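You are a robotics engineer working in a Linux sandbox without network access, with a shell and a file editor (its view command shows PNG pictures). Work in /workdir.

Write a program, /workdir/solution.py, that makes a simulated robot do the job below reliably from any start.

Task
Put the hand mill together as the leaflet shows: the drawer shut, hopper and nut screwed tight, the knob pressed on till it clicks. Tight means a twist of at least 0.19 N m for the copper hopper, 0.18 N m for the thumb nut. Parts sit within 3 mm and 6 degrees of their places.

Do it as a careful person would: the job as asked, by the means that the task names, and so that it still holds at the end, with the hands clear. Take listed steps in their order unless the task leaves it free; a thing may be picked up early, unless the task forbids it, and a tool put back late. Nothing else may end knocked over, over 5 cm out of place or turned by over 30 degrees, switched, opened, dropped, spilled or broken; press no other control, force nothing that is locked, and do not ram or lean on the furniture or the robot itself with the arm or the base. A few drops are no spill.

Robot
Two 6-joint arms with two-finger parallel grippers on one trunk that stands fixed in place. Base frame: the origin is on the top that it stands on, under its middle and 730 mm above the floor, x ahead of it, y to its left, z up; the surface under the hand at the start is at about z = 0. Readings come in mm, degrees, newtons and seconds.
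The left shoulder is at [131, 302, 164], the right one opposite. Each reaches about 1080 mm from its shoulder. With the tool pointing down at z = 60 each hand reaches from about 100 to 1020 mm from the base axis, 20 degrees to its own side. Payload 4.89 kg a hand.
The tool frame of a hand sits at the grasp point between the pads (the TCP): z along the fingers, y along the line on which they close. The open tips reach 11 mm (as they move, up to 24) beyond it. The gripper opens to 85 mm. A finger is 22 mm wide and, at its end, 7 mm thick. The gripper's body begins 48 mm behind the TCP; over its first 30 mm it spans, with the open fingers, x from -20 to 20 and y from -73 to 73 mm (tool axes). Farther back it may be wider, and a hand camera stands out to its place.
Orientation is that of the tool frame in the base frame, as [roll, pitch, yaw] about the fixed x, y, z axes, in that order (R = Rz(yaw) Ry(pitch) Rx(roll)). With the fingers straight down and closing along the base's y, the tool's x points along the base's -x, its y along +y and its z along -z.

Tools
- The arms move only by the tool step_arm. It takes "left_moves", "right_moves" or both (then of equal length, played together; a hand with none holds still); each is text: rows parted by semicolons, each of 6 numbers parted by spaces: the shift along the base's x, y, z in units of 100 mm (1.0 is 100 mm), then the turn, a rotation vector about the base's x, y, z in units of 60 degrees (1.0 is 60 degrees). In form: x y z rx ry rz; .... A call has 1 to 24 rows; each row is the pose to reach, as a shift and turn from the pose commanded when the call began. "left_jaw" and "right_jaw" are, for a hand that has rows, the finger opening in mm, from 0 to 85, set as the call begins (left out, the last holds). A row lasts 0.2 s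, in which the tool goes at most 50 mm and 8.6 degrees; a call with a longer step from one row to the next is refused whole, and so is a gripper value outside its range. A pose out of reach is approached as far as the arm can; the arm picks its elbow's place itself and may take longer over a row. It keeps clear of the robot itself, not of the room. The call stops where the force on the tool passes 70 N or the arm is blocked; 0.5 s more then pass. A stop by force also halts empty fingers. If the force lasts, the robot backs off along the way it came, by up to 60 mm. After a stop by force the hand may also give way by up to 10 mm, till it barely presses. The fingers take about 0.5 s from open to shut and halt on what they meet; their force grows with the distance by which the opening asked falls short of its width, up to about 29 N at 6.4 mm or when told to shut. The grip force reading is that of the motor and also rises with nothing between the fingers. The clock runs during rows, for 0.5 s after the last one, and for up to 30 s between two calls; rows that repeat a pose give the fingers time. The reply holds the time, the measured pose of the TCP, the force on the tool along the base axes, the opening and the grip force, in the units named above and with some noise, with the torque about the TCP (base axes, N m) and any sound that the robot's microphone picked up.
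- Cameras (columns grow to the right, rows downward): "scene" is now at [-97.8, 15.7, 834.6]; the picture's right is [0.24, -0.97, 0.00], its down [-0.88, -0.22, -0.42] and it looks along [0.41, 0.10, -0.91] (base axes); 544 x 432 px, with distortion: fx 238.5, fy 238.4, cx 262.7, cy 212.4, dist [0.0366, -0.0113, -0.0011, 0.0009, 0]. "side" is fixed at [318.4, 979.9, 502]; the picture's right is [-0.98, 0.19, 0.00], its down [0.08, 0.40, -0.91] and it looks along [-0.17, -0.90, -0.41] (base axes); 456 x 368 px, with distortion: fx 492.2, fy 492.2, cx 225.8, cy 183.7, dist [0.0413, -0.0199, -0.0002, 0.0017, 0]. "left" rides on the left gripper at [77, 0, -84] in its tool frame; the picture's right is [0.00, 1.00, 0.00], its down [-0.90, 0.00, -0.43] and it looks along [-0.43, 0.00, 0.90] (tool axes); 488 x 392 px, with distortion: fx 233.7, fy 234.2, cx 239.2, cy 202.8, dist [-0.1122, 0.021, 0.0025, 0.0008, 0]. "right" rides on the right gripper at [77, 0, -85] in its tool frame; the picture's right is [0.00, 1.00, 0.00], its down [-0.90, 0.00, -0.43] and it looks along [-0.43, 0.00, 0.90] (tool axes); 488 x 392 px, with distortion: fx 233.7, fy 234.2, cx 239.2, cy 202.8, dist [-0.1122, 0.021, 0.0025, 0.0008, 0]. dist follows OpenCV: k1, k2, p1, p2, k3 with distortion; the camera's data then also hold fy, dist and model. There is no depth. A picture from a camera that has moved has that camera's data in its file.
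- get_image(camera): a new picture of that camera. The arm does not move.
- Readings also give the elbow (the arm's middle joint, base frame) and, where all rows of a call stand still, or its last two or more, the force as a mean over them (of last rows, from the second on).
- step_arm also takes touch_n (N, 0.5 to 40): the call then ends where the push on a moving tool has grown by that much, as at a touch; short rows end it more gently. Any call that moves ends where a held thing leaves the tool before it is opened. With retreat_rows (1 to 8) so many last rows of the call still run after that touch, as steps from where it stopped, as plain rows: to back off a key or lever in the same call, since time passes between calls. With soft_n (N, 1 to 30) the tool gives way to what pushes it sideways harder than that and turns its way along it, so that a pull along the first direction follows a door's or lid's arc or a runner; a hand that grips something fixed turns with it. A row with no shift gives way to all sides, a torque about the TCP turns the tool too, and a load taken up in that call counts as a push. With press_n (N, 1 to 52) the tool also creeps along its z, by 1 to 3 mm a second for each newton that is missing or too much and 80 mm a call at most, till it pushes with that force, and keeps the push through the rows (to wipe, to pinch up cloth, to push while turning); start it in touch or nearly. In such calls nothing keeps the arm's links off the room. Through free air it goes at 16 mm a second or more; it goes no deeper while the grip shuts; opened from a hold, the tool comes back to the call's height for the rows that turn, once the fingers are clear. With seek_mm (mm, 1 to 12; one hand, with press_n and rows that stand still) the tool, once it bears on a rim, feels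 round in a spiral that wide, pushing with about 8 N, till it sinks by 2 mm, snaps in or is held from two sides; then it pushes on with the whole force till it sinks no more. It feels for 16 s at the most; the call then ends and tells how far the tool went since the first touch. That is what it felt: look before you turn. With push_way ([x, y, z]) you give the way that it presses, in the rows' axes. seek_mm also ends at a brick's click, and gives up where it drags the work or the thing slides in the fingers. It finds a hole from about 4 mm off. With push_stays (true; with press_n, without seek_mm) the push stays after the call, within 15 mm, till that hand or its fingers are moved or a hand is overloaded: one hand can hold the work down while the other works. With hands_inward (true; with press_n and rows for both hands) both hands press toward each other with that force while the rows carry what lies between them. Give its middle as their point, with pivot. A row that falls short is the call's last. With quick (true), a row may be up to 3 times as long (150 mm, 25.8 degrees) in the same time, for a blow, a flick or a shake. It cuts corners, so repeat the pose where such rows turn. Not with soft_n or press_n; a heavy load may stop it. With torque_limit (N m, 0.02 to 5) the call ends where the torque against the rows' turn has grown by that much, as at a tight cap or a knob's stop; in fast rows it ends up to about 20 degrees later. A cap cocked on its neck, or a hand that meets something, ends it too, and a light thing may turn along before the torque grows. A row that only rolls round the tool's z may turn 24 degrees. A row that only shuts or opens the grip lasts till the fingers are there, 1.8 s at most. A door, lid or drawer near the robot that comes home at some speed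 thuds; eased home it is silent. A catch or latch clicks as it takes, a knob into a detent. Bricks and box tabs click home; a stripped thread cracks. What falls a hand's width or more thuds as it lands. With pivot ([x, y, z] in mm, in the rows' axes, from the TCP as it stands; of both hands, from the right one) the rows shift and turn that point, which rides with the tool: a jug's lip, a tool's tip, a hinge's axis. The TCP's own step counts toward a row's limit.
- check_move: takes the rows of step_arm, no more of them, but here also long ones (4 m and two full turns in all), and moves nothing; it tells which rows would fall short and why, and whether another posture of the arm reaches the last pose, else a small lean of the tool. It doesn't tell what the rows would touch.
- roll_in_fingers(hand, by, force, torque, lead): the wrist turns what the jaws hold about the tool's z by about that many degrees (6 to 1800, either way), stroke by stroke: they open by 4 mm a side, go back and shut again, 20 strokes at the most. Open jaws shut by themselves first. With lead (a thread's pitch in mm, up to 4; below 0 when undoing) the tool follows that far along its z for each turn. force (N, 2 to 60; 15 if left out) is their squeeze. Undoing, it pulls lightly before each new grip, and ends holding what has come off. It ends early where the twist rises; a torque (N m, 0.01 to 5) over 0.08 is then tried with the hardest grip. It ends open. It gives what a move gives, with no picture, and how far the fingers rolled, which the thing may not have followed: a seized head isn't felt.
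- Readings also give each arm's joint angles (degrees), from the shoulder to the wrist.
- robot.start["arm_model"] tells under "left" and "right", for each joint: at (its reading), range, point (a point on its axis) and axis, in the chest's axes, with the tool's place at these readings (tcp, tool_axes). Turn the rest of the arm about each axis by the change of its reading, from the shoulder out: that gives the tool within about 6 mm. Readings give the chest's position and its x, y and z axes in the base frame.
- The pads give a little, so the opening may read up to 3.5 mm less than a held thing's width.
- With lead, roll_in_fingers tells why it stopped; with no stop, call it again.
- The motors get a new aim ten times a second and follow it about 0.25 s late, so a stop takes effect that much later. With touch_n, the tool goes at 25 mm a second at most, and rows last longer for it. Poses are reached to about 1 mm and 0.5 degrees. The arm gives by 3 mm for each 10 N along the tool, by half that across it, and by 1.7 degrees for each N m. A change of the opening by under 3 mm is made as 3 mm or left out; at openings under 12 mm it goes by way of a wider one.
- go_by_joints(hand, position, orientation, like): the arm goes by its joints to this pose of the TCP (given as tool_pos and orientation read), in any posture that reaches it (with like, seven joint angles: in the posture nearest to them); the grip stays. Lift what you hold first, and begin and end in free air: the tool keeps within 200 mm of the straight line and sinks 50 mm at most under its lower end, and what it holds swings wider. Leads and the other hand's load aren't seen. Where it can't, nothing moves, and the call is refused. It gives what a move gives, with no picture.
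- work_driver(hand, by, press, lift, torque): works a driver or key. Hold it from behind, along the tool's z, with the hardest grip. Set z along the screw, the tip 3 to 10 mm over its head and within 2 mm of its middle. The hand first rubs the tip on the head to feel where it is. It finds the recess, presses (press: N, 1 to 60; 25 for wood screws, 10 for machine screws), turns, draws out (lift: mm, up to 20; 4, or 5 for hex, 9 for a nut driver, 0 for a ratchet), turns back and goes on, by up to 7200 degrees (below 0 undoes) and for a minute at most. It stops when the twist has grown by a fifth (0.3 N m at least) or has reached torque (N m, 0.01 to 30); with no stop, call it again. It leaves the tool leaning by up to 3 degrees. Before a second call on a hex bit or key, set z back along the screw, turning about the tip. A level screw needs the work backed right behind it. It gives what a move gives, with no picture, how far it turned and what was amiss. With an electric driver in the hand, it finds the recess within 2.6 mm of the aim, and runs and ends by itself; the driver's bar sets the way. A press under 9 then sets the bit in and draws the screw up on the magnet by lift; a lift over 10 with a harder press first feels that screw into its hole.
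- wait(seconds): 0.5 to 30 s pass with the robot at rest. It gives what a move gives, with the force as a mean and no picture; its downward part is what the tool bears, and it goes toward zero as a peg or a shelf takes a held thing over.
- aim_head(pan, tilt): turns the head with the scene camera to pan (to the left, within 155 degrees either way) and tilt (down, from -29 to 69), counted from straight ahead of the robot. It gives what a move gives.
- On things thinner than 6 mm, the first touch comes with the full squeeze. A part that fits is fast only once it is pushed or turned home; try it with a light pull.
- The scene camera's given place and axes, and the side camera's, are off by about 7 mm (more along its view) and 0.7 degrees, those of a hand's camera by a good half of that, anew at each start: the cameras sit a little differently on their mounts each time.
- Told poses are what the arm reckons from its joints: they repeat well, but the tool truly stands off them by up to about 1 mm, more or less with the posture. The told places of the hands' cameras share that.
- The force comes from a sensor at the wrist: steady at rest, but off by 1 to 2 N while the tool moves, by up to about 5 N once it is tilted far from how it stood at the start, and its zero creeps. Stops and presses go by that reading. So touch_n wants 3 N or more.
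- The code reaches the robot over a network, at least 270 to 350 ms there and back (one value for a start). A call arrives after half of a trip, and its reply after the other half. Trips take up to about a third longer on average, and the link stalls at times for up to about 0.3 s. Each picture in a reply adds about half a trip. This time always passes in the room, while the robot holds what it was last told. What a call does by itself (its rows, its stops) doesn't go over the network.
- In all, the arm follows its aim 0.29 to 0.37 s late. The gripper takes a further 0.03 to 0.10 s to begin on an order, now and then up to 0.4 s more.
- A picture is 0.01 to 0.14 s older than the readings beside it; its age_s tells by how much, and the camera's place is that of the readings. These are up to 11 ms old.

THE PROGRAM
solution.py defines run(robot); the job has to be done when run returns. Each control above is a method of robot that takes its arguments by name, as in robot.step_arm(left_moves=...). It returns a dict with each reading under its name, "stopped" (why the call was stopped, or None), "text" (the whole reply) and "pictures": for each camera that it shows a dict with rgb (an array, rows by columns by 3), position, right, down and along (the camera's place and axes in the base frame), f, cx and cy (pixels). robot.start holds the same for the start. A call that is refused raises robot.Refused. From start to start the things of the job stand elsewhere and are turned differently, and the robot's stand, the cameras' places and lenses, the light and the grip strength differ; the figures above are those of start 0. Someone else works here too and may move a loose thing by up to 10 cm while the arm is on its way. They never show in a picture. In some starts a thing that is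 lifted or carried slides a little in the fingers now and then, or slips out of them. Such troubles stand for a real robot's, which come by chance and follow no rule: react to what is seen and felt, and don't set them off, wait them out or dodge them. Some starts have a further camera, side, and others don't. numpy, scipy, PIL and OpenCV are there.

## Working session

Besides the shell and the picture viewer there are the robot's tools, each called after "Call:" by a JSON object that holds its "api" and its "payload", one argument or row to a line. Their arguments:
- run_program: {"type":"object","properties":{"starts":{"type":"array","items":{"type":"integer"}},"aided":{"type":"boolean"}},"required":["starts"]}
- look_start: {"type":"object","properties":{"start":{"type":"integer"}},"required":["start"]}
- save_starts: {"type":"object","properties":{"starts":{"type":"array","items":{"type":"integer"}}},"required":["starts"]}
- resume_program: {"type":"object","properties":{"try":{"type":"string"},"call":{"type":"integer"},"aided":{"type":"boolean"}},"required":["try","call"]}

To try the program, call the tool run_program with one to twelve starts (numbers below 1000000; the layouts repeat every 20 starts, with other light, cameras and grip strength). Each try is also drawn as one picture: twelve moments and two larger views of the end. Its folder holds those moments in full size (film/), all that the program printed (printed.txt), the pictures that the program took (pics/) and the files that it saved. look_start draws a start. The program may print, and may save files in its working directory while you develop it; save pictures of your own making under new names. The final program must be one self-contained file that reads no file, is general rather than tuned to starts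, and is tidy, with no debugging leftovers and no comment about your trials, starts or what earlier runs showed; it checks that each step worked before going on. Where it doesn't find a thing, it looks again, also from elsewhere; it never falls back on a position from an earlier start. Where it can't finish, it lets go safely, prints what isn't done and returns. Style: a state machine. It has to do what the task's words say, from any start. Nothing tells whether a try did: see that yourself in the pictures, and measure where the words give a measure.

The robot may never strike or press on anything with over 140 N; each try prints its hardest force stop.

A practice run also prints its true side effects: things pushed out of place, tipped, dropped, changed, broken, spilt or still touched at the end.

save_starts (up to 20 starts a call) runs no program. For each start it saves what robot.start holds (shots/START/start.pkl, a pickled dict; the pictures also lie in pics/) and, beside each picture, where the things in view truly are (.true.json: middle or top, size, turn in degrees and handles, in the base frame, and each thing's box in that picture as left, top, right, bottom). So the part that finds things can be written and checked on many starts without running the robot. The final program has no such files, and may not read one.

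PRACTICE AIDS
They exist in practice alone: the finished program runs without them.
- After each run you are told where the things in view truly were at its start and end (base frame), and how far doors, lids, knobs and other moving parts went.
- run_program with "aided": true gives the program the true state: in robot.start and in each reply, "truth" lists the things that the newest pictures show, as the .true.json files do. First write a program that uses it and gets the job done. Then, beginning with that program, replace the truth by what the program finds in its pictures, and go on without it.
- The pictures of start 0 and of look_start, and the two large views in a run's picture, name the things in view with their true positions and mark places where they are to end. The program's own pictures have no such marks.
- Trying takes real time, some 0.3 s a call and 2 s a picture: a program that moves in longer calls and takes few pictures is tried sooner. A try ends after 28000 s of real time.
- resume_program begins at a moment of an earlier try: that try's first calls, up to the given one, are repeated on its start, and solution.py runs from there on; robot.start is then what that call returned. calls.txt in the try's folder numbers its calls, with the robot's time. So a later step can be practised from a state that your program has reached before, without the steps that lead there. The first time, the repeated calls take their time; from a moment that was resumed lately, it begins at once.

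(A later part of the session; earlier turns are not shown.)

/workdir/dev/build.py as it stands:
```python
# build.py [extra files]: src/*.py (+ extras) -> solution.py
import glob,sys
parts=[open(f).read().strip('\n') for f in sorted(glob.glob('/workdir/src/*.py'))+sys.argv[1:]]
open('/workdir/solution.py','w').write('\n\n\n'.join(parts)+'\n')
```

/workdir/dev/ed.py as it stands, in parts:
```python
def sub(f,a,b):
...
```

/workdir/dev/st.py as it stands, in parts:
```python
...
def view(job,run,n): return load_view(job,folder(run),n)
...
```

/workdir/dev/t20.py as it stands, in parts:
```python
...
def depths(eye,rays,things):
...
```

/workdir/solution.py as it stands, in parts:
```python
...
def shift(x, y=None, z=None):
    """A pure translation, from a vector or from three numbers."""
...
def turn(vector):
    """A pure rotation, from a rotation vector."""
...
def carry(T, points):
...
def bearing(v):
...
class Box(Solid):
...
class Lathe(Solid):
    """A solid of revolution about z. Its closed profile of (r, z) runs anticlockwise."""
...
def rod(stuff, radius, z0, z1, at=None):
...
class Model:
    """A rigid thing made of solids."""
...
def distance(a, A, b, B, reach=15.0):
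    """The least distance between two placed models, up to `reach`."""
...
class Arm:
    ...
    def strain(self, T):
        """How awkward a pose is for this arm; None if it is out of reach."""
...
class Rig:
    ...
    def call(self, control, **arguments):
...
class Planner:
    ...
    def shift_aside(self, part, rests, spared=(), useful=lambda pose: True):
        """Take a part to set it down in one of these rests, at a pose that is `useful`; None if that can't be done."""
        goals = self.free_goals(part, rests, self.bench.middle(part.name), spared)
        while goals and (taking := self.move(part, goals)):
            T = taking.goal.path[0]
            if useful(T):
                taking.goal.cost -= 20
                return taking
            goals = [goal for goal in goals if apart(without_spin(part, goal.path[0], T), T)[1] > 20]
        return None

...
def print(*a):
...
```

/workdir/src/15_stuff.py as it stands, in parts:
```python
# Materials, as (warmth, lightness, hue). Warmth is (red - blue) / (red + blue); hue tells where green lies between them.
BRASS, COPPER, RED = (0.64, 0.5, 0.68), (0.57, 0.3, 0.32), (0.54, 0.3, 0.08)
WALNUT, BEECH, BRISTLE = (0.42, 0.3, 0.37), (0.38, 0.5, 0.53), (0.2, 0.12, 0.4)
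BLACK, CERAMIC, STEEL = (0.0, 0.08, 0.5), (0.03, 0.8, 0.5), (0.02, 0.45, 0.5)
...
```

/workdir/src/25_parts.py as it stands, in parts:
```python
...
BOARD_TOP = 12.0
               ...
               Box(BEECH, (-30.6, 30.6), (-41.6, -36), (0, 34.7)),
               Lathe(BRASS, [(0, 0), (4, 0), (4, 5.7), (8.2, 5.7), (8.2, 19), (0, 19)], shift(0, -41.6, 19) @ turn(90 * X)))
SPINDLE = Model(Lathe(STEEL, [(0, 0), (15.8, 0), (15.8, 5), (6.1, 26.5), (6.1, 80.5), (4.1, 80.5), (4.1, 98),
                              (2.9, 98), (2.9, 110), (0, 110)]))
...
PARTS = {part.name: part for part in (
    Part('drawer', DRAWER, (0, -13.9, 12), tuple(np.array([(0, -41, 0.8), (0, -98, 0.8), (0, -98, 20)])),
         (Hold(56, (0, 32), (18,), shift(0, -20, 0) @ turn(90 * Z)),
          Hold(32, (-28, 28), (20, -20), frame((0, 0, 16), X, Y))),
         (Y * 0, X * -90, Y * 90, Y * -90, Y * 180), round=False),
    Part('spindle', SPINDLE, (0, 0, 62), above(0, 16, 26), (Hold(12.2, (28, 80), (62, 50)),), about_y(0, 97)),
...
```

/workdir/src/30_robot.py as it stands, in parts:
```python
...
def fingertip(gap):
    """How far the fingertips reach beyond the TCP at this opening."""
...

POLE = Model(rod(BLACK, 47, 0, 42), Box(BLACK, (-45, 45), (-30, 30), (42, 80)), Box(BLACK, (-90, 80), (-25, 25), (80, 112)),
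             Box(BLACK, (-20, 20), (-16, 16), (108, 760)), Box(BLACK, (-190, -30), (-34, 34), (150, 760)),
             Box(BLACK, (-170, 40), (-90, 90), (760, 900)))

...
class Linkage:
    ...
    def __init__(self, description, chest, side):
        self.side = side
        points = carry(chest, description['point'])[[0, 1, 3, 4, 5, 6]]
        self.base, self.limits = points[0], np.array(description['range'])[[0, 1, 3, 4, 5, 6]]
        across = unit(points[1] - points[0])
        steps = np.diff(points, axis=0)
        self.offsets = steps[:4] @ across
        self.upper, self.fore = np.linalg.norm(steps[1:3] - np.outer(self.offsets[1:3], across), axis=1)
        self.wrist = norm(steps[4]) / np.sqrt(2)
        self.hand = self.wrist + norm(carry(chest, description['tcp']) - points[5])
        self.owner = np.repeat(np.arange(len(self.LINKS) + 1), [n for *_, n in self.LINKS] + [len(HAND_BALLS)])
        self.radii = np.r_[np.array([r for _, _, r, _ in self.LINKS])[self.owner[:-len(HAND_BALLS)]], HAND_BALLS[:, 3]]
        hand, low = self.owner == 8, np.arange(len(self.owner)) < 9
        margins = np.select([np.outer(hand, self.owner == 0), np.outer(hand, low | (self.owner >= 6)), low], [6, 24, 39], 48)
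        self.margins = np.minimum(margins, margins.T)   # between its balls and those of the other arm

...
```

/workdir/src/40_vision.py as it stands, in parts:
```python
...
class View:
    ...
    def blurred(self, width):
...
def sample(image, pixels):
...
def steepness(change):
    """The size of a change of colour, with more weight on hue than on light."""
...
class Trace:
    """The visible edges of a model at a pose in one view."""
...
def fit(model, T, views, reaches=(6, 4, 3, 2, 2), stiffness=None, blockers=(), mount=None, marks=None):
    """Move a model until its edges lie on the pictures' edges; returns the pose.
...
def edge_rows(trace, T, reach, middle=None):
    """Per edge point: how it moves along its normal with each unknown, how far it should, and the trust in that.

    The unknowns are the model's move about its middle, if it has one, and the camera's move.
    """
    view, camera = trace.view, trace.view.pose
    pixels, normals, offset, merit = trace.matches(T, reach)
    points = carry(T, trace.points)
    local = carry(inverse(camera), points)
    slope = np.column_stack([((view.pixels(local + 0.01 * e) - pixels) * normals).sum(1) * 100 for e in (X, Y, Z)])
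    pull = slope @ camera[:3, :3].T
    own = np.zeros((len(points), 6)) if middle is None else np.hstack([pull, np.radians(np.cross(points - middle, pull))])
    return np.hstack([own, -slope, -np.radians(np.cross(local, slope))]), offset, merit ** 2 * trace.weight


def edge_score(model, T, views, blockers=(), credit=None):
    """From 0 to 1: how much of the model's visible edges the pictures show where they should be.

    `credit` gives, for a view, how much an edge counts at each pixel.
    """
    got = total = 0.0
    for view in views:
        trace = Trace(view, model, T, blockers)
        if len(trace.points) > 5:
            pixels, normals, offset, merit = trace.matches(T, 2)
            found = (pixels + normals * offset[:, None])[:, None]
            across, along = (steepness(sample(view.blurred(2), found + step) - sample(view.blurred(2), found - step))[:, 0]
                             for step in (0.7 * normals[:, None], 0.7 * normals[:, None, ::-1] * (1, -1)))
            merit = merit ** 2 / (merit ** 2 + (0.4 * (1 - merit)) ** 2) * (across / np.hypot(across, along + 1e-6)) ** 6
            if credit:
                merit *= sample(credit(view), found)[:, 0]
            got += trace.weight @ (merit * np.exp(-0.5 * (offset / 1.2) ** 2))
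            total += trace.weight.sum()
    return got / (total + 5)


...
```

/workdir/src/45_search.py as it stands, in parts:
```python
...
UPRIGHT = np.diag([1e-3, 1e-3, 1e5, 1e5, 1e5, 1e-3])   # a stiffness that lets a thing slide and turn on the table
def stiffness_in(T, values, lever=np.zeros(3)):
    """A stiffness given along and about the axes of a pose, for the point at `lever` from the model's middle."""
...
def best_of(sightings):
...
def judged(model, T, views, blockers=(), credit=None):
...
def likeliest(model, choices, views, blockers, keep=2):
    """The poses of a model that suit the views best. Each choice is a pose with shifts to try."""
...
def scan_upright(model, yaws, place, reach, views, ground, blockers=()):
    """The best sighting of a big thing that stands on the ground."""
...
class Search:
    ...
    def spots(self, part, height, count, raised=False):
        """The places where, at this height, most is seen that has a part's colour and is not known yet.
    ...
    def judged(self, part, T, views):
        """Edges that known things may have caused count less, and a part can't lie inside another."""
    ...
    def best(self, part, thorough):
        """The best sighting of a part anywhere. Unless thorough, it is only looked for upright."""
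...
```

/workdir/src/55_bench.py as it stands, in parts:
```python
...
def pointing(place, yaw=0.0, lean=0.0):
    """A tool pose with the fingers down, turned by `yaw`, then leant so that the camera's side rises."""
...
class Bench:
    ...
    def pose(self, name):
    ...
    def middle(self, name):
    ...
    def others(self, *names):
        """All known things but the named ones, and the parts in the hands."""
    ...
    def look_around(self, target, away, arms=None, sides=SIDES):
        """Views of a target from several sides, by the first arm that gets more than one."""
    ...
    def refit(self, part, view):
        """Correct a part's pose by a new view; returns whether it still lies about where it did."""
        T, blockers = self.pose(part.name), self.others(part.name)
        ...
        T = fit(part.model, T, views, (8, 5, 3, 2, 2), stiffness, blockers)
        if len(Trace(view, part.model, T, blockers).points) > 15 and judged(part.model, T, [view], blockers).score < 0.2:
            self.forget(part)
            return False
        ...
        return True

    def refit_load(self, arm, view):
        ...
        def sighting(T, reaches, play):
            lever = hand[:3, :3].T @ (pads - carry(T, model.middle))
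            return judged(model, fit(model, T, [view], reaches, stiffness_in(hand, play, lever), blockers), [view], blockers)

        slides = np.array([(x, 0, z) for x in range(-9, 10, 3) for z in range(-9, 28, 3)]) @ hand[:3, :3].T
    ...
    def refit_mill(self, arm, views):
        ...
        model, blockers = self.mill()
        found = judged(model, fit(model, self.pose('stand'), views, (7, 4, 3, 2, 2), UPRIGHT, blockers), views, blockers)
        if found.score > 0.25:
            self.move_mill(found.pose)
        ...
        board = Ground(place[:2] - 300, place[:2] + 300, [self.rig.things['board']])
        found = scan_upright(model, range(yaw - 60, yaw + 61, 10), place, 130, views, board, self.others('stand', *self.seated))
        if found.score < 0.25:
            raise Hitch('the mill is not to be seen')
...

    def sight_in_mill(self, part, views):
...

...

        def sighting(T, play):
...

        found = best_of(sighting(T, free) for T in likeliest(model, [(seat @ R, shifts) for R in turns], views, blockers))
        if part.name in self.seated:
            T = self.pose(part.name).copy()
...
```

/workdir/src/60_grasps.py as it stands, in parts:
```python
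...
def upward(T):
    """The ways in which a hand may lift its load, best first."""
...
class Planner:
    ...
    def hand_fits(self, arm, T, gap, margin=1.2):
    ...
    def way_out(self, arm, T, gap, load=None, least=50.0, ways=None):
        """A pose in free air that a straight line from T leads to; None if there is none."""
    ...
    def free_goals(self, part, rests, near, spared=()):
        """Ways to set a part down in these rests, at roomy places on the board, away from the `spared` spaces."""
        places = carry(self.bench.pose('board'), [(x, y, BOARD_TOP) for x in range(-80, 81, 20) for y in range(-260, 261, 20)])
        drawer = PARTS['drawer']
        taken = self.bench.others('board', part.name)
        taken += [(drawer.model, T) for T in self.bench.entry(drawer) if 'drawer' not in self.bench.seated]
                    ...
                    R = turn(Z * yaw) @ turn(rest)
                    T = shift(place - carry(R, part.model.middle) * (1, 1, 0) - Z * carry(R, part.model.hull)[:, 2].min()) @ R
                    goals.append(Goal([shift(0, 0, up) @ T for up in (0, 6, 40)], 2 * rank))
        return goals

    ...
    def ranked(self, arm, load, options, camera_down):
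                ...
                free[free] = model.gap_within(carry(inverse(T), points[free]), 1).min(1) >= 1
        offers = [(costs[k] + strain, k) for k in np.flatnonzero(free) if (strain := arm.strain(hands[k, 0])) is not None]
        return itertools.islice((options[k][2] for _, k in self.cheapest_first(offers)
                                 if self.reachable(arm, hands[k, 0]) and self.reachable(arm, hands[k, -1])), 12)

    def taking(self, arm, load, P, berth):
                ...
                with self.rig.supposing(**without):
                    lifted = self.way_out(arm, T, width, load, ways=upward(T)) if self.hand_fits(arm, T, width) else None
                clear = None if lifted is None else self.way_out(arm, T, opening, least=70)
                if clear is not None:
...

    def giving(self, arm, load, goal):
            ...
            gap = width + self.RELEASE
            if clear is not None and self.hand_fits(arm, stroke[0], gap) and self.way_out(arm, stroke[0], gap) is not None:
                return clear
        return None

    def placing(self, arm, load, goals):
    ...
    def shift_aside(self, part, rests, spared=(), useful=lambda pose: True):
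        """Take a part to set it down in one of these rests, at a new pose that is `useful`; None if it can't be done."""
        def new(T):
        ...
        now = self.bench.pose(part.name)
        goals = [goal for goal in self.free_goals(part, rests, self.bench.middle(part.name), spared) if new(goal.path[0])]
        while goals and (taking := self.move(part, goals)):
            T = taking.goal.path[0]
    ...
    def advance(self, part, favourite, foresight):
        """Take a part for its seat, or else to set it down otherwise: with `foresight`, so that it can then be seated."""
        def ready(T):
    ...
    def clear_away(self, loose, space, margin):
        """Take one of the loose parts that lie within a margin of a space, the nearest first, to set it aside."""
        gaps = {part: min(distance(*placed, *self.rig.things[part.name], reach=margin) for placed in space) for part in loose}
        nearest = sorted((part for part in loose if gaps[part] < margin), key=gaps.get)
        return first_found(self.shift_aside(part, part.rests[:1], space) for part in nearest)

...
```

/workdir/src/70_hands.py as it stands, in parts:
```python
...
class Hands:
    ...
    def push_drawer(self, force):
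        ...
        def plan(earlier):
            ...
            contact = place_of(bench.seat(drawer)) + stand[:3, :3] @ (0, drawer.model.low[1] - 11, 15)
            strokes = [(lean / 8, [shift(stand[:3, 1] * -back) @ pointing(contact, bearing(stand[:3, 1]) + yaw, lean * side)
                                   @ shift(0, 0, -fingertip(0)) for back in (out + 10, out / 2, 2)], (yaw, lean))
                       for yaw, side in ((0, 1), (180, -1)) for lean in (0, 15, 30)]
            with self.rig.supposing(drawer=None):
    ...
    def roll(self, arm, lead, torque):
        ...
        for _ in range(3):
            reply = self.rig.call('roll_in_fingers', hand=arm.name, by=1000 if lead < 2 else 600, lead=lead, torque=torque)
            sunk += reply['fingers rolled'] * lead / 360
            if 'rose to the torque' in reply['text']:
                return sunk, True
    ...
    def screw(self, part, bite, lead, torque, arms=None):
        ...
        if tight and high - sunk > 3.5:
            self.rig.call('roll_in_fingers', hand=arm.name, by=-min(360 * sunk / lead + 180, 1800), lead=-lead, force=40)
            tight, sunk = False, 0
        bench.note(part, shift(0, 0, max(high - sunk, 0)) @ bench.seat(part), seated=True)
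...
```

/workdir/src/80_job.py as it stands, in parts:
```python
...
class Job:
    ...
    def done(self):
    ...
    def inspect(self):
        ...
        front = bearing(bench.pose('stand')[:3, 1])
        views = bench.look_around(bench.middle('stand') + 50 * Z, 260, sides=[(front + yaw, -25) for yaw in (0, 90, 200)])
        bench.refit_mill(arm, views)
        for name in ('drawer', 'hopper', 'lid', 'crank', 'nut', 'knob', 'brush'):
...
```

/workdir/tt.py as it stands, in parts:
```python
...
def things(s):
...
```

```bash
cd /workdir; cat src/10_geometry.py src/20_shapes.py
```

```text
import contextlib
import copy
import enum
import functools
import itertools
from dataclasses import dataclass, field

import cv2
import numpy as np
from scipy import ndimage
from scipy.spatial.transform import Rotation

# ======================================================================================
# Geometry. Lengths are in mm, angles in degrees, poses are 4 x 4 matrices.
# ======================================================================================

X, Y, Z = np.eye(3)


def unit(v):
    v = np.asarray(v, float)
    return v / np.maximum(np.linalg.norm(v, axis=-1, keepdims=True), 1e-12)


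def norm(v):
    return float(np.linalg.norm(v))


def shift(x, y=None, z=None):
    """A pure translation, from a vector or from three numbers."""
    T = np.eye(4)
    T[:3, 3] = x if y is None else (x, y, z)
    return T


def turn(vector):
    """A pure rotation, from a rotation vector."""
    T = np.eye(4)
    T[:3, :3] = cv2.Rodrigues(np.radians(np.asarray(vector, float)))[0]
    return T


def turn_about(point, vector):
    return shift(point) @ turn(vector) @ shift(-np.asarray(point, float))


def turn_vector(T):
    return np.degrees(Rotation.from_matrix(T[:3, :3]).as_rotvec())


def frame(origin, z, x):
    """The pose with this z axis whose x axis lies nearest to x."""
    z = unit(z)
    y = np.cross(z, x)
    y = unit(y if norm(y) > 1e-6 else np.cross(z, np.roll(z, 1) + 0.1))
    T = shift(origin)
    T[:3, :3] = np.column_stack([np.cross(y, z), y, z])
    return T


def inverse(T):
    return np.linalg.inv(T)


def carry(T, points):
    return np.asarray(points, float) @ T[:3, :3].T + T[:3, 3]


def place_of(T):
    return T[:3, 3].copy()


def heading(degrees):
    return np.array([np.cos(np.radians(degrees)), np.sin(np.radians(degrees)), 0.0])


def bearing(v):
    return float(np.degrees(np.arctan2(v[1], v[0])))


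def angle_between(a, b):
    return float(np.degrees(np.arccos(np.clip(unit(a) @ unit(b), -1, 1))))


def wrapped(angle, period=360.0):
    return (angle + period / 2) % period - period / 2


def blend(A, B, share):
    """The pose that lies this share of the way from A to B."""
    T = turn(turn_vector(B @ inverse(A)) * share) @ A
    T[:3, 3] = A[:3, 3] + (B[:3, 3] - A[:3, 3]) * share
    return T


def apart(A, B, point=np.zeros(3)):
    """How far two poses of a thing differ: at one of its points, and in angle."""
    return norm(carry(A, point) - carry(B, point)), norm(turn_vector(A @ inverse(B)))
# ======================================================================================
# Solids. Each gives its edges as seen from an eye, meets rays and tells distances.
# ======================================================================================

class Solid:
    """Base of the primitives: `at` is its pose in the model, `stuff` its material."""

    def __init__(self, stuff, at):
        self.stuff = stuff
        self.at = np.eye(4) if at is None else at
        self.back = inverse(self.at)

    def moved(self, T):
        other = copy.copy(self)
        Solid.__init__(other, self.stuff, T @ self.at)
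        return other

    def edges(self, eye, spacing):
        """Points, tangents, outward directions and 'is an outline' of the edges facing the eye."""
        eye = carry(self.back, eye)
        points, tangents, first, second = self.creases(spacing)
        sight = unit(eye - points)
        a, b = (sight * first).sum(1), (sight * second).sum(1)
        outline, sharp = np.minimum(a, b) < 0.02, (first * second).sum(1) < 0.8
        keep = (np.maximum(a, b) > 0.02) & (outline | sharp)
        found = [(points[keep], tangents[keep], unit(first + second)[keep], outline[keep])]
        points, tangents, outward, outline = map(np.concatenate, zip(*found, *self.limbs(eye, spacing)))
        R = self.at[:3, :3]
        return carry(self.at, points), tangents @ R.T, outward @ R.T, outline

    def limbs(self, eye, spacing):
        return []

    def depth(self, eye, rays):
        """How far each ray goes before it meets the solid; infinite where it misses."""
        with np.errstate(divide='ignore', invalid='ignore'):
            return self.own_depth(carry(self.back, eye), rays @ self.at[:3, :3])

    def gap(self, points):
        """Distance of points from the surface, negative inside."""
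        return self.own_gap(carry(self.back, points))


class Box(Solid):
    def __init__(self, stuff, xs, ys, zs, at=None):
        super().__init__(stuff, at)
        self.low, self.high = np.array([xs, ys, zs], float).T
        self.cache = {}

    def creases(self, spacing):
        if spacing not in self.cache:
            rows, ends, axes = [], (self.low, self.high), np.eye(3)
            for k, i, j in itertools.product(range(3), (0, 1), (0, 1)):
                a, b = (k + 1) % 3, (k + 2) % 3
                length = self.high[k] - self.low[k]
                n = max(1, round(length / spacing))
                start = axes[a] * ends[i][a] + axes[b] * ends[j][b] + axes[k] * self.low[k]
                points = start + np.outer((np.arange(n) + 0.5) / n * length, axes[k])
                rows.append([points] + [np.tile(v, (n, 1)) for v in
                                        (axes[k], axes[a] * (2 * i - 1), axes[b] * (2 * j - 1))])
            self.cache[spacing] = [np.concatenate(column) for column in zip(*rows)]
        return self.cache[spacing]

    def own_depth(self, eye, rays):
        a, b = (self.low - eye) / rays, (self.high - eye) / rays
        enter, leave = np.minimum(a, b).max(1), np.maximum(a, b).min(1)
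        return np.where((enter <= leave) & (enter > 0), enter, np.inf)

    def own_gap(self, points):
        out = np.maximum(self.low - points, points - self.high)
        return np.linalg.norm(np.maximum(out, 0), axis=-1) + np.minimum(out.max(-1), 0)


class Lathe(Solid):
    """A solid of revolution about z. Its closed profile of (r, z) runs anticlockwise."""

    def __init__(self, stuff, profile, at=None):
        super().__init__(stuff, at)
        self.a = np.array(profile, float)
        self.d = np.roll(self.a, -1, 0) - self.a
        self.normal = unit(self.d[:, ::-1] * (1, -1))
        self.real = (self.a[:, 0] > 0) | (self.d[:, 0] != 0)
        self.cache = {}

    def creases(self, spacing):
        if spacing not in self.cache:
            rows = []
            for (r, z), after, before in zip(self.a, self.normal, np.roll(self.normal, 1, 0)):
                if r > 0:
                    n = max(8, round(2 * np.pi * r / spacing))
                    phi = (np.arange(n) + 0.5) * 2 * np.pi / n
                    out = np.column_stack([np.cos(phi), np.sin(phi), np.zeros(n)])
                    rows.append([out * r + Z * z, np.cross(Z, out),
                                 out * before[0] + Z * before[1], out * after[0] + Z * after[1]])
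            self.cache[spacing] = [np.concatenate(column) for column in zip(*rows)]
        return self.cache[spacing]

    def limbs(self, eye, spacing):
        reach, phi, found = np.hypot(eye[0], eye[1]) + 1e-9, bearing(eye), []
        for (r, z), (dr, dz), (nr, nz) in zip(self.a, self.d, self.normal):
            cosine = (r * nr - (eye[2] - z) * nz) / (reach * nr) if nr > 0.01 else 1
            if abs(cosine) < 1:
                n = max(1, round(np.hypot(dr, dz) / spacing))
                s = (np.arange(n)[:, None] + 0.5) / n
                for side in (-1, 1):
                    out = heading(phi + side * np.degrees(np.arccos(cosine)))
                    found.append((out * (r + s * dr) + Z * (z + s * dz), np.tile(unit(out * dr + Z * dz), (n, 1)),
                                  np.tile(out * nr + Z * nz, (n, 1)), np.ones(n, bool)))
        return found

    def own_depth(self, eye, rays):
        (r, z), (dr, dz) = self.a[self.real].T, self.d[self.real].T
        flat, up = dz == 0, rays[:, 2:]
        aa, ab, bb = (rays[:, :2] ** 2).sum(1)[:, None], rays[:, :2] @ eye[:2, None], eye[:2] @ eye[:2]
        t = (z[flat] - eye[2]) / up
        s = (np.sqrt(aa * t * t + 2 * ab * t + bb) - r[flat]) / dr[flat]
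        hits = [np.where((s >= 0) & (s <= 1) & (t > 0), t, np.inf)]
        r, z, dr, dz = r[~flat], z[~flat], dr[~flat], dz[~flat]
        c, m = r + dr / dz * (eye[2] - z), dr / dz * up
        A, B = aa - m * m, ab - c * m
        root = np.sqrt(B * B - A * (bb - c * c))
        for t in ((-B - root) / A, (-B + root) / A):
            s = (eye[2] + t * up - z) / dz
            hits.append(np.where((s >= 0) & (s <= 1) & (t > 0), t, np.inf))
        return np.hstack(hits).min(1)

    def own_gap(self, points):
        a, d = self.a[self.real], self.d[self.real]
        r, z = np.hypot(points[..., :1], points[..., 1:2]) - a[:, 0], points[..., 2:] - a[:, 1]
        s = np.clip((r * d[:, 0] + z * d[:, 1]) / (d ** 2).sum(1), 0, 1)
        distance = np.hypot(r - s * d[:, 0], z - s * d[:, 1]).min(-1)
        crossed = ((z < 0) != (z < d[:, 1])) & ((r * d[:, 1] - z * d[:, 0]) * d[:, 1] < 0)
        return np.where(crossed.sum(-1) % 2 == 1, -distance, distance)


def rod(stuff, radius, z0, z1, at=None):
    return Lathe(stuff, [(0, z0), (radius, z0), (radius, z1), (0, z1)], at)


def tube(stuff, inner, outer, z0, z1, at=None):
    return Lathe(stuff, [(inner, z0), (outer, z0), (outer, z1), (inner, z1)], at)


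class Model:
    """A rigid thing made of solids."""

    def __init__(self, *solids):
        self.solids = solids
        self.stuffs = np.array([s.stuff for s in solids] + [BACKDROP])
        creases = [carry(s.at, s.creases(3)[0]) for s in solids]
        self.main_stuff = max(zip(map(len, creases), (s.stuff for s in solids)))[1]
        self.hull = np.concatenate(creases)
        self.low, self.high = self.hull.min(0), self.hull.max(0)
        self.middle = (self.low + self.high) / 2
        self.radius = np.linalg.norm(self.hull - self.middle, axis=1).max()

    def gap_within(self, points, reach):
        """Like gap, but only exact up to `reach`, which makes it quick."""
        gaps = np.maximum(self.low - points, points - self.high).max(-1)
        near = gaps < reach
        if near.any():
            gaps[near] = self.gap(points[near])
        return gaps

    def cast(self, eye, rays):
        """Depth of each ray, and the number of the solid that it meets (-1 for none)."""
        depths = np.array([s.depth(eye, rays) for s in self.solids])
        nearest = depths.min(0)
        return nearest, np.where(np.isfinite(nearest), depths.argmin(0), -1)

    def gap(self, points):
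        return np.min([s.gap(points) for s in self.solids], axis=0)

    def contour(self, eye, spacing):
        """Visible edge points with tangents, outward directions, weights and both sides' stuffs."""
        points, tangents, outward, outline = map(np.concatenate, zip(*(s.edges(eye, spacing) for s in self.solids)))
        sight = points - eye
        distance = np.linalg.norm(sight, axis=1)
        across = unit(np.cross(sight, tangents))
        across *= np.where((across * outward).sum(1) < 0, -1, 1)[:, None]
        (inner, own), (outer, behind) = (self.cast(eye, unit(sight + side * 0.25 * across)) for side in (-1, 1))
        seen = (own >= 0) & (inner > distance - np.where(outline, 15, 3.5)) & (outer > distance - 1.5)
        step = outer > inner + 2.5
        inside, outside = self.stuffs[own], self.stuffs[behind]
        unlike = (inside != outside).any(1)
        kept = seen & np.where(outline, step | unlike, ~step & (unlike | (self.gap(points + 0.3 * outward) > 0.1)))
        weight = np.where(unlike, 1.0, np.where(outline, 0.5, 0.2))
        return [a[kept] for a in (points, tangents, across, weight, inside, outside)]


def joined(*placed):
    """One model from (model, pose) pairs."""
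    return Model(*(solid.moved(T) for model, T in placed for solid in model.solids))


def distance(a, A, b, B, reach=15.0):
    """The least distance between two placed models, up to `reach`."""
    if norm(carry(A, a.middle) - carry(B, b.middle)) > a.radius + b.radius + reach:
        return reach
    T = inverse(B) @ A
    return min(b.gap_within(carry(T, a.hull), reach).min(), a.gap_within(carry(inverse(T), b.hull), reach).min(), reach)
```

```bash
cd /workdir; cat src/45_search.py
```

```text
# ======================================================================================
# Search: finding things of which nothing is known but their shape and colour.
# ======================================================================================

UPRIGHT = np.diag([1e-3, 1e-3, 1e5, 1e5, 1e5, 1e-3])   # a stiffness that lets a thing slide and turn on the table


def stiffness_in(T, values, lever=np.zeros(3)):
    """A stiffness given along and about the axes of a pose, for the point at `lever` from the model's middle."""
    axes = np.kron(np.eye(2), T[:3, :3].T)
    axes[:3, 3:] = np.radians(np.cross(lever, np.eye(3))) @ axes[3:, 3:]
    return axes.T @ np.diag(values) @ axes


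def best_views(views, place, radius, blockers, count):
    """The views that show a ball best: near, unblocked, and from different sides."""
    points = place + radius * 0.7 * np.array([0 * Z, 0.3 * Z] + [heading(a) for a in range(0, 360, 45)])
    worth = np.array([(v.shows(v.project(points)) & v.unblocked(points, blockers)).mean() ** 3
                      / norm(place - v.eye) for v in views])
    ways, chosen = unit(np.reshape([place - v.eye for v in views], (-1, 3))), []
    while views and len(chosen) < count and worth.max() > 5e-5:
        chosen.append(worth.argmax())
        worth *= np.minimum(np.linalg.norm(ways - ways[chosen[-1]], axis=1) / 0.6, 1)
    return [views[k] for k in chosen]


def grain_of(model):
    """The step in which places are tried for a model."""
    return np.clip(model.radius / 12, 3, 11)


def sweep(model, T, shifts, views, blockers):
    """For each of many shifts of a pose, roughly how well the model's edges suit the pictures."""
    got, total, middle = 0.0, 10.0, carry(T, model.middle)
    for view in views:
        trace = Trace(view, model, T, blockers, fineness=8)
        if len(trace.points) > 3:
            width = max(grain_of(model) * view.focal[0] / norm(middle - view.eye), 1.5)
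            normals = trace.image(T)[2][:, None] * width * 0.8
            pixels = view.project(carry(T, trace.points)[:, None] + shifts)
            inner, outer = (sample(view.blurred(round(width)), pixels + side * normals) for side in (-1, 1))
            strength = steepness(inner - outer) / ((inner + outer).mean(2) / 2 + 25)
            merit = strength / (strength + 0.25) * trace.agreement(inner, outer) * view.shows(pixels)
            got += trace.weight @ (merit * (0.3 + likeness(inner, trace.inside[:, None])))
            total += trace.weight.sum()
    return got / total + np.zeros(len(shifts))


class Ground:
    """A grid over the table with the heights of what loose things can rest on."""

    STEP = 4.0

    def __init__(self, low, high, supports):
        self.low = np.array(low, float)
        self.cells = np.stack(np.meshgrid(*(np.arange(a, b, self.STEP) for a, b in zip(low, high)), [0.0],
                                          indexing='ij'), -1)[:, :, 0]
        eye, points = Z * 1e6, self.cells.reshape(-1, 3)
        for model, T in supports:
            depths = model.cast(carry(inverse(T), eye), unit(points * (1, 1, 0) - eye) @ T[:3, :3])[0]
            points[:, 2] = np.maximum(points[:, 2], eye[2] + depths * unit(points - eye)[:, 2])

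    def level(self, points):
        i, j = np.moveaxis(np.rint((points[..., :2] - self.low) / self.STEP).astype(int), -1, 0)
        return self.cells[np.clip(i, 0, self.cells.shape[0] - 1), np.clip(j, 0, self.cells.shape[1] - 1), 2]

    def dropped(self, model, T, shifts):
        """The level shifts of a pose, each with the height at which the model meets the ground."""
        points = carry(T, model.hull[::len(model.hull) // 90 + 1]) + shifts[:, None]
        return shifts + Z * (self.level(points) - points[..., 2]).max(1)[:, None]

    def spread(self, model, R, place, reach):
        """A pose with the turn R, and the shifts of it that lay the model on the ground all round a place."""
        grain, T = grain_of(model), shift(place) @ R @ shift(-model.middle)
        steps = np.arange(-(reach // grain), reach // grain + 1) * grain
        shifts = self.dropped(model, T, np.array([(x, y, 0) for x in steps for y in steps if np.hypot(x, y) <= reach]))
        usual = Z * np.median(shifts[:, 2])
        return shift(usual) @ T, shifts - usual

    def rested(self, part, T):
        """The nearest pose in which a part lies flat on the ground; None if it is tilted far from all."""
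        up = T[2, :3]
        spin = turn(Z * (bearing(up) - 180) * part.round)
        flat = min((carry(spin, turn(rest)[2, :3]) for rest in part.rests), key=lambda v: angle_between(v, up))
        if angle_between(flat, up) > 20:
            return None
        axis = unit(np.cross(T[:3, :3] @ flat, Z))
        T = turn_about(carry(T, part.model.middle), axis * angle_between(flat, up)) @ T
        return shift(self.dropped(part.model, T, np.zeros((1, 3)))[0]) @ T

    def bears_flat(self, part, T):
        flat = self.rested(part, T)
        return flat is not None and abs(flat - T)[:3, :3].max() < 0.01 and abs(flat[2, 3] - T[2, 3]) < 0.5


@dataclass
class Sighting:
    pose: np.ndarray
    score: float
    views: list = ()


def best_of(sightings):
    return max(sightings, key=lambda sighting: sighting.score, default=Sighting(np.eye(4), 0.0))


def judged(model, T, views, blockers=(), credit=None):
    colour = min(colour_score(model, T, views, blockers) / 0.6, 1)
    return Sighting(T, edge_score(model, T, views, blockers, credit) * colour, views)


def likeliest(model, choices, views, blockers, keep=2):
    """The poses of a model that suit the views best. Each choice is a pose with shifts to try."""
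    rough = []
    for T, shifts in choices if views else ():
        scores = sweep(model, T, shifts, views, blockers)
        rough.append(Sighting(shift(shifts[scores.argmax()]) @ T, scores.max()))
    return [sighting.pose for sighting in sorted(rough, key=lambda sighting: -sighting.score)[:keep]]


def scan(model, choices, views, blockers=(), stiffness=None, keep=2):
    """The likeliest poses of a model, fitted to the views."""
    for T in likeliest(model, choices, views, blockers, keep):
        pixel = norm(carry(T, model.middle) - views[0].eye) / views[0].focal[0]
        first = round(np.clip(1.2 * grain_of(model) / pixel, 4, 14))
        yield fit(model, T, views, (first, (first + 3) // 2, 2, 2), stiffness, blockers)


def scan_upright(model, yaws, place, reach, views, ground, blockers=()):
    """The best sighting of a big thing that stands on the ground."""
    choices = [ground.spread(model, turn(Z * yaw), place, reach) for yaw in yaws]
    return best_of(judged(model, T, views, blockers) for T in scan(model, choices, views, (), UPRIGHT, keep=3))


def turns_of(part, rest):
    """Turns near enough to every way in which a part can lie in this rest."""
    count = 1 if part.round and norm(rest) % 180 == 0 else round(min(part.model.radius * 0.7, 36))
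    return [turn(Z * yaw) @ turn(rest) for yaw in np.arange(count) * 360 / count]


def ways_to_lie(part):
    """Its rests, and for a round part also aslant against something."""
    return part.rests + (Y * 40,) * part.round


class Backdrop:
    """What a view would show if there were nothing but the known things."""

    def __init__(self, view, things):
        self.view = view
        grid = np.stack(np.meshgrid(np.arange(1.0, view.width + 1, 3), np.arange(1.0, view.height + 1, 3)), -1)
        self.shape, self.rays = grid.shape[:2], view.rays(grid)
        self.depths = np.full(len(self.rays), 2000.0)
        self.add(view.screens + things)

    def add(self, things):
        """Sets `bare`, the pixels of level surfaces, and `corners`, where unexplained edges meet."""
        view = self.view
        self.depths = np.minimum(self.depths, depths_to(things, view.eye, self.rays))
        z = np.maximum(view.eye[2] + self.depths * self.rays[:, 2], 0).reshape(self.shape)
        high, low = ndimage.maximum_filter(z, 3), ndimage.minimum_filter(z, 3)
        self.bare = np.float32(high - low < 2).repeat(3, 0).repeat(3, 1)[:view.height, :view.width]
        scale = (0.3 + 0.7 * self.bare[..., None]) / (view.blurred(8).mean(2, keepdims=True) + 25)
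        dx, dy = (np.gradient(view.blurred(2), axis=k) * scale for k in (0, 1))
        a, b, c = (cv2.GaussianBlur(product.mean(2), (0, 0), 4) for product in (dx * dx, dx * dy, dy * dy))
        self.corners = np.sqrt(np.maximum(a + c - np.hypot(a - c, 2 * b), 0))

    def signs(self, stuff):
        """Per pixel, how much speaks for a small thing of this material."""
        alike = cv2.erode(likeness(self.view.rgb, np.float32(stuff)), np.ones((3, 3)))
        return np.sqrt(self.corners * cv2.GaussianBlur(alike, (0, 0), 3))

    def sees(self, points):
        """The numbers of the points that are in sight, with their rows, columns and distances."""
        pixels, distances = self.view.project(points), np.linalg.norm(points - self.view.eye, axis=1)
        seen = np.flatnonzero(self.view.shows(pixels, 5))
        rows, columns = np.int32(pixels[seen, ::-1].T + 0.5)
        free = ndimage.minimum_filter(self.depths.reshape(self.shape), 3)[rows // 3, columns // 3] > distances[seen] - 10
        return seen[free], rows[free], columns[free], distances[seen[free]]


class Search:
    """Finds loose parts in a set of views."""

    PLAIN, SURE, LIKELY = 0.48, 0.38, 0.2   # scores

    def __init__(self, ground, known):
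        self.ground, self.known, self.backdrops = ground, list(known), {}

    def add_views(self, views):
        self.backdrops.update({view: Backdrop(view, self.known) for view in views})

    def add_things(self, things):
        self.known += things
        for backdrop in self.backdrops.values():
            backdrop.add(things)

    def spots(self, part, height, count, raised=False):
        """The places where, at this height, most is seen that has a part's colour and is not known yet.

        They lie on low ground, or else on `raised` ground that is level.
        """
        points = self.ground.cells.reshape(-1, 3) + height * Z
        evidence, weights = np.zeros(len(points)), np.full(len(points), 0.3)
        for backdrop in self.backdrops.values():
            seen, rows, columns, distances = backdrop.sees(points)
            weights[seen] += (330 / distances) ** 2
            evidence[seen] += (330 / distances) ** 2 * backdrop.signs(part.model.main_stuff)[rows, columns]
        high, low = (rank(self.ground.cells[..., 2], 3) for rank in (ndimage.maximum_filter, ndimage.minimum_filter))
        area = (low > 30) & (high - low < 2) if raised else high < 30
        evidence = (ndimage.gaussian_filter((evidence / weights).reshape(area.shape) * area, 1.5) * area).ravel()
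        for _ in range(count):
            if evidence.max() > 0.03:
                place = points[evidence.argmax()] - height * Z
                evidence[np.linalg.norm((points - place)[:, :2], axis=1) < part.model.radius + 10] = 0
                yield place

    def judged(self, part, T, views):
        """Edges that known things may have caused count less, and a part can't lie inside another."""
        sighting = judged(part.model, T, views, self.known, lambda view: 0.5 + 0.5 * self.backdrops[view].bare)
        if part.blind:
            sighting.score *= 0.5 + 0.5 * hole_score(part.model, T, views)
        sighting.score *= np.interp(min(distance(part.model, T, *placed, reach=0) for placed in self.known), (-6, -1.5), (0.5, 1))
        return sighting

    def settled(self, part, T, views):
        """The sighting at a freely fitted pose, or lying flat if that suits the views nearly as well."""
        free, flat = self.judged(part, T, views), self.ground.rested(part, T)
        free.score *= 0.85
        free.pose = shift(0, 0, max(-carry(T, part.model.hull)[:, 2].min(), 0)) @ T
        if flat is None or free.score < 0.1:
            return free
        return best_of([free, self.judged(part, fit(part.model, flat, views, (3, 2, 2), UPRIGHT, self.known), views)])

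    def at(self, part, place, rests, enough=1.0):
        """The best sighting of a part that covers this place, trying the rests until a score is enough."""
        model, best = part.model, best_of([])
        views = best_views(list(self.backdrops), place + Z * model.radius / 2, model.radius, self.known, 4)
        for rest in rests:
            choices = [self.ground.spread(model, R, place, model.radius) for R in turns_of(part, rest)]
            best = best_of([best] + [self.settled(part, T, views) for T in scan(model, choices, views, self.known)])
            if best.score > enough:
                break
        along = best.pose[:3, np.argmax(model.high - model.low)] * (1, 1, 0) * model.radius / 5
        if self.LIKELY < best.score < 0.55 and norm(along) > 7:   # a long part's sides also fit where its ends don't
            slid = [fit(model, shift(along * k) @ best.pose, views, (6, 4, 2, 2), None, self.known) for k in (-2, -1, 1, 2)]
            best = best_of([best] + [self.settled(part, T, views) for T in slid])
        return best

    def best(self, part, thorough):
        """The best sighting of a part anywhere. Unless thorough, it is only looked for upright."""
        top, best = part.model.high[2], best_of([])
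        tries = [(place, part.rests[:1]) for place in self.spots(part, top - 6, 4)] if top > 100 else []
        rests = ways_to_lie(part) if thorough else part.rests[:1]
        places = itertools.chain(self.spots(part, 10, 5 if thorough else 2), self.spots(part, 10, 2 * thorough, raised=True))
        for place, rests in itertools.chain(tries, zip(places, itertools.repeat(rests))):
            best = best_of([best, self.at(part, place, rests, self.PLAIN)])
            if best.score > (self.SURE if thorough else self.PLAIN):
                break
        return best

    def find(self, parts):
        """The best sighting of each part. Those that are sure become known things."""
        found = {}
        for thorough, least in ((False, self.PLAIN), (True, self.SURE)):
            for part in sorted(parts, key=lambda part: part.model.main_stuff == STEEL or -part.model.radius):
                if part not in found or found[part].score <= self.PLAIN:
                    found[part] = self.best(part, thorough)
                    if found[part].score > least:
                        self.add_things([(part.model, found[part].pose)])
        return found
```

```bash
cd /workdir; python3 dev/build.py; python3 -m pyflakes solution.py 2>&1 | head; awk 'length>120{print FILENAME":"FNR": "length}' src/*.py | tr '\n' ' '; cat > dev/lint.py <<'E'
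import ast,re,collections
src=open('/workdir/solution.py').read(); t=ast.parse(src)
words=collections.Counter(re.findall(r'[A-Za-z_]\w*',src))
for n in ast.walk(t):
    if isinstance(n,(ast.FunctionDef,ast.ClassDef)) and words[n.name]<2: print('unused def',n.name)
    if isinstance(n,ast.FunctionDef):
        loads={x.id for x in ast.walk(n) if isinstance(x,ast.Name) and isinstance(x.ctx,ast.Load)}
        for x in ast.walk(n):
            if isinstance(x,ast.Name) and isinstance(x.ctx,ast.Store) and x.id not in loads and x.id!='_': print('unused local',n.name,x.id)
        for a in n.args.args:
            if a.arg not in loads and a.arg!='self': print('unused arg',n.name,a.arg)
for w,c in words.items():
    if c==1 and w.isupper() and len(w)>2: print('unused const',w)
attrs=collections.Counter((x.attr,type(x.ctx).__name__) for x in ast.walk(t) if isinstance(x,ast.Attribute))
for (a,c) in attrs:
    if c=='Store' and (a,'Load') not in attrs: print('unread attr',a)
E
python3 dev/lint.py
```

```text
python3.13: No module named pyflakes
src/15_stuff.py:1: 121 src/25_parts.py:20: 124 src/30_robot.py:42: 124 src/30_robot.py:90: 125 src/40_vision.py:194: 122 src/40_vision.py:209: 123 src/40_vision.py:211: 121 src/45_search.py:178: 121 src/45_search.py:223: 130 src/45_search.py:246: 124 src/45_search.py:255: 125 src/55_bench.py:235: 121 src/55_bench.py:250: 125 src/55_bench.py:276: 121 src/55_bench.py:283: 128 src/55_bench.py:307: 122 src/60_grasps.py:187: 127 src/60_grasps.py:202: 126 src/60_grasps.py:218: 122 src/60_grasps.py:229: 121 src/60_grasps.py:247: 123 src/60_grasps.py:300: 121 src/60_grasps.py:306: 122 src/60_grasps.py:316: 122 src/60_grasps.py:332: 126 src/70_hands.py:194: 124 src/70_hands.py:213: 123 src/70_hands.py:236: 121 src/80_job.py:163: 122 unused arg limbs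 eye
unused arg limbs spacing
unused def check
unused def tighten
unused def inspect
unused def recover
unused arg plan earlier
unused const TCP
unused const INTER_LINEAR
unused const BORDER_REPLICATE
```

```bash
cd /workdir/dev; cat > /tmp/e.py <<'E'
from ed import sub
sub('src/15_stuff.py',"# Materials, as (warmth, lightness, hue). Warmth is (red - blue) / (red + blue); hue tells where green lies between them.",
"# Materials, as (warmth, lightness, hue).\n# Warmth is (red - blue) / (red + blue); hue tells where green lies between them.")
sub('src/25_parts.py',"""               Lathe(BRASS, [(0, 0), (4, 0), (4, 5.7), (8.2, 5.7), (8.2, 19), (0, 19)], shift(0, -41.6, 19) @ turn(90 * X)))""",
"""               Lathe(BRASS, [(0, 0), (4, 0), (4, 5.7), (8.2, 5.7), (8.2, 19), (0, 19)],
                     shift(0, -41.6, 19) @ turn(90 * X)))""")
sub('src/30_robot.py',"""POLE = Model(rod(BLACK, 47, 0, 42), Box(BLACK, (-45, 45), (-30, 30), (42, 80)), Box(BLACK, (-90, 80), (-25, 25), (80, 112)),
             Box(BLACK, (-20, 20), (-16, 16), (108, 760)), Box(BLACK, (-190, -30), (-34, 34), (150, 760)),
             Box(BLACK, (-170, 40), (-90, 90), (760, 900)))""",
"""POLE = Model(rod(BLACK, 47, 0, 42), Box(BLACK, (-45, 45), (-30, 30), (42, 80)),
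             Box(BLACK, (-90, 80), (-25, 25), (80, 112)), Box(BLACK, (-20, 20), (-16, 16), (108, 760)),
             Box(BLACK, (-190, -30), (-34, 34), (150, 760)), Box(BLACK, (-170, 40), (-90, 90), (760, 900)))""")
sub('src/30_robot.py',"""        margins = np.select([np.outer(hand, self.owner == 0), np.outer(hand, low | (self.owner >= 6)), low], [6, 24, 39], 48)
""","""        pairs = [np.outer(hand, self.owner == 0), np.outer(hand, low | (self.owner >= 6)), low]
        margins = np.select(pairs, [6, 24, 39], 48)
""")
sub('src/40_vision.py',"""    own = np.zeros((len(points), 6)) if middle is None else np.hstack([pull, np.radians(np.cross(points - middle, pull))])
""","""    own = np.zeros((len(points), 6))
    if middle is not None:
        own = np.hstack([pull, np.radians(np.cross(points - middle, pull))])
""")
sub('src/40_vision.py',"""            found = (pixels + normals * offset[:, None])[:, None]
            across, along = (steepness(sample(view.blurred(2), found + step) - sample(view.blurred(2), found - step))[:, 0]
""","""            found, soft = (pixels + normals * offset[:, None])[:, None], view.blurred(2)
            across, along = (steepness(sample(soft, found + step) - sample(soft, found - step))[:, 0]
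""")
sub('src/40_vision.py',"""            merit = merit ** 2 / (merit ** 2 + (0.4 * (1 - merit)) ** 2) * (across / np.hypot(across, along + 1e-6)) ** 6
""","""            merit = merit ** 2 / (merit ** 2 + (0.4 * (1 - merit)) ** 2)
            merit *= (across / np.hypot(across, along + 1e-6)) ** 6
""")
sub('src/45_search.py',"""        free = ndimage.minimum_filter(self.depths.reshape(self.shape), 3)[rows // 3, columns // 3] > distances[seen] - 10
""","""        depths = ndimage.minimum_filter(self.depths.reshape(self.shape), 3)
        free = depths[rows // 3, columns // 3] > distances[seen] - 10
""")
sub('src/45_search.py',"""        sighting.score *= np.interp(min(distance(part.model, T, *placed, reach=0) for placed in self.known), (-6, -1.5), (0.5, 1))
""","""        gap = min(distance(part.model, T, *placed, reach=0) for placed in self.known)
        sighting.score *= np.interp(gap, (-6, -1.5), (0.5, 1))
""")
sub('src/45_search.py',"""            slid = [fit(model, shift(along * k) @ best.pose, views, (6, 4, 2, 2), None, self.known) for k in (-2, -1, 1, 2)]
""","""            slid = [fit(model, shift(along * k) @ best.pose, views, (6, 4, 2, 2), None, self.known)
                    for k in (-2, -1, 1, 2)]
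""")
sub('src/45_search.py',"""        places = itertools.chain(self.spots(part, 10, 5 if thorough else 2), self.spots(part, 10, 2 * thorough, raised=True))
""","""        places = itertools.chain(self.spots(part, 10, 5 if thorough else 2),
                                 self.spots(part, 10, 2 * thorough, raised=True))
""")
sub('src/55_bench.py',"""            return judged(model, fit(model, T, [view], reaches, stiffness_in(hand, play, lever), blockers), [view], blockers)
""","""            T = fit(model, T, [view], reaches, stiffness_in(hand, play, lever), blockers)
            return judged(model, T, [view], blockers)
""")
sub('src/55_bench.py',"""        if len(Trace(view, part.model, T, blockers).points) > 15 and judged(part.model, T, [view], blockers).score < 0.2:
""","""        in_sight = len(Trace(view, part.model, T, blockers).points) > 15
        if in_sight and judged(part.model, T, [view], blockers).score < 0.2:
""")
sub('src/55_bench.py',"""        found = judged(model, fit(model, self.pose('stand'), views, (7, 4, 3, 2, 2), UPRIGHT, blockers), views, blockers)
""","""        fitted = fit(model, self.pose('stand'), views, (7, 4, 3, 2, 2), UPRIGHT, blockers)
        found = judged(model, fitted, views, blockers)
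""")
sub('src/55_bench.py',"""        found = scan_upright(model, range(yaw - 60, yaw + 61, 10), place, 130, views, board, self.others('stand', *self.seated))
""","""        blockers = self.others('stand', *self.seated)
        found = scan_upright(model, range(yaw - 60, yaw + 61, 10), place, 130, views, board, blockers)
""")
sub('src/55_bench.py',"""        found = best_of(sighting(T, free) for T in likeliest(model, [(seat @ R, shifts) for R in turns], views, blockers))
""","""        choices = [(seat @ R, shifts) for R in turns]
        found = best_of(sighting(T, free) for T in likeliest(model, choices, views, blockers))
""")
sub('src/60_grasps.py',"""        places = carry(self.bench.pose('board'), [(x, y, BOARD_TOP) for x in range(-80, 81, 20) for y in range(-260, 261, 20)])
        drawer = PARTS['drawer']
""","""        grid = [(x, y, BOARD_TOP) for x in range(-80, 81, 20) for y in range(-260, 261, 20)]
        places, drawer = carry(self.bench.pose('board'), grid), PARTS['drawer']
""")
sub('src/60_grasps.py',"""                    T = shift(place - carry(R, part.model.middle) * (1, 1, 0) - Z * carry(R, part.model.hull)[:, 2].min()) @ R
""","""                    underside = np.r_[carry(R, part.model.middle)[:2], carry(R, part.model.hull)[:, 2].min()]
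                    T = shift(place - underside) @ R
""")
sub('src/60_grasps.py',"""        offers = [(costs[k] + strain, k) for k in np.flatnonzero(free) if (strain := arm.strain(hands[k, 0])) is not None]
""","""        offers = [(costs[k] + strain, k) for k in np.flatnonzero(free)
                  if (strain := arm.strain(hands[k, 0])) is not None]
""")
sub('src/60_grasps.py',"""                    lifted = self.way_out(arm, T, width, load, ways=upward(T)) if self.hand_fits(arm, T, width) else None
""","""                    closes = self.hand_fits(arm, T, width)
                    lifted = self.way_out(arm, T, width, load, ways=upward(T)) if closes else None
""")
sub('src/60_grasps.py',"""            if clear is not None and self.hand_fits(arm, stroke[0], gap) and self.way_out(arm, stroke[0], gap) is not None:
                return clear
        return None
""","""            opens = clear is not None and self.hand_fits(arm, stroke[0], gap)
            return clear if opens and self.way_out(arm, stroke[0], gap) is not None else None
""")
sub('src/60_grasps.py','''at a new pose that is `useful`; None if it can't be done."""''','''at a new pose that is `useful`; None if none goes."""''')
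sub('src/60_grasps.py',"""        goals = [goal for goal in self.free_goals(part, rests, self.bench.middle(part.name), spared) if new(goal.path[0])]
""","""        goals = self.free_goals(part, rests, self.bench.middle(part.name), spared)
        goals = [goal for goal in goals if new(goal.path[0])]
""")
sub('src/60_grasps.py','''"""Take a part for its seat, or else to set it down otherwise: with `foresight`, so that it can then be seated."""''','''"""Take a part for its seat, or else to set it down otherwise: with `foresight`, so that it can be seated."""''')
sub('src/60_grasps.py',"""        gaps = {part: min(distance(*placed, *self.rig.things[part.name], reach=margin) for placed in space) for part in loose}
""","""        gaps = {part: min(distance(*placed, *self.rig.things[part.name], reach=margin) for placed in space)
                for part in loose}
""")
sub('src/70_hands.py',"""            strokes = [(lean / 8, [shift(stand[:3, 1] * -back) @ pointing(contact, bearing(stand[:3, 1]) + yaw, lean * side)
                                   @ shift(0, 0, -fingertip(0)) for back in (out + 10, out / 2, 2)], (yaw, lean))
""","""            way = stand[:3, 1]
            strokes = [(lean / 8, [pointing(contact - way * back, bearing(way) + yaw, lean * side)
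                                   @ shift(0, 0, -fingertip(0)) for back in (out + 10, out / 2, 2)], (yaw, lean))
""")
sub('src/70_hands.py',"""            reply = self.rig.call('roll_in_fingers', hand=arm.name, by=1000 if lead < 2 else 600, lead=lead, torque=torque)
""","""            reply = self.rig.call('roll_in_fingers', hand=arm.name, by=1000 if lead < 2 else 600, lead=lead,
                                  torque=torque)
""")
sub('src/70_hands.py',"""            self.rig.call('roll_in_fingers', hand=arm.name, by=-min(360 * sunk / lead + 180, 1800), lead=-lead, force=40)
""","""            back = min(360 * sunk / lead + 180, 1800)
            self.rig.call('roll_in_fingers', hand=arm.name, by=-back, lead=-lead, force=40)
""")
sub('src/80_job.py',"""        views = bench.look_around(bench.middle('stand') + 50 * Z, 260, sides=[(front + yaw, -25) for yaw in (0, 90, 200)])
""","""        sides = [(front + yaw, -25) for yaw in (0, 90, 200)]
        views = bench.look_around(bench.middle('stand') + 50 * Z, 260, sides=sides)
""")
E
python3 - < /tmp/e.py; cd ..; awk 'length>120{print FILENAME":"FNR": "length}' src/*.py; python3 dev/build.py; head -c 600 solution.py; python3 -c "import solution"; python3 dev/lint.py | grep -v "def\|const"
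```

```text
import contextlib
import copy
import enum
import functools
import itertools
from dataclasses import dataclass, field

import cv2
import numpy as np
from scipy import ndimage
from scipy.spatial.transform import Rotation

# ======================================================================================
# Geometry. Lengths are in mm, angles in degrees, poses are 4 x 4 matrices.
# ======================================================================================

X, Y, Z = np.eye(3)


def unit(v):
    v = np.asarray(v, float)
    return v / np.maximum(np.linalg.norm(v, axis=-1, keepdimsunused arg limbs eye
unused arg limbs spacing
unused arg plan earlier
```

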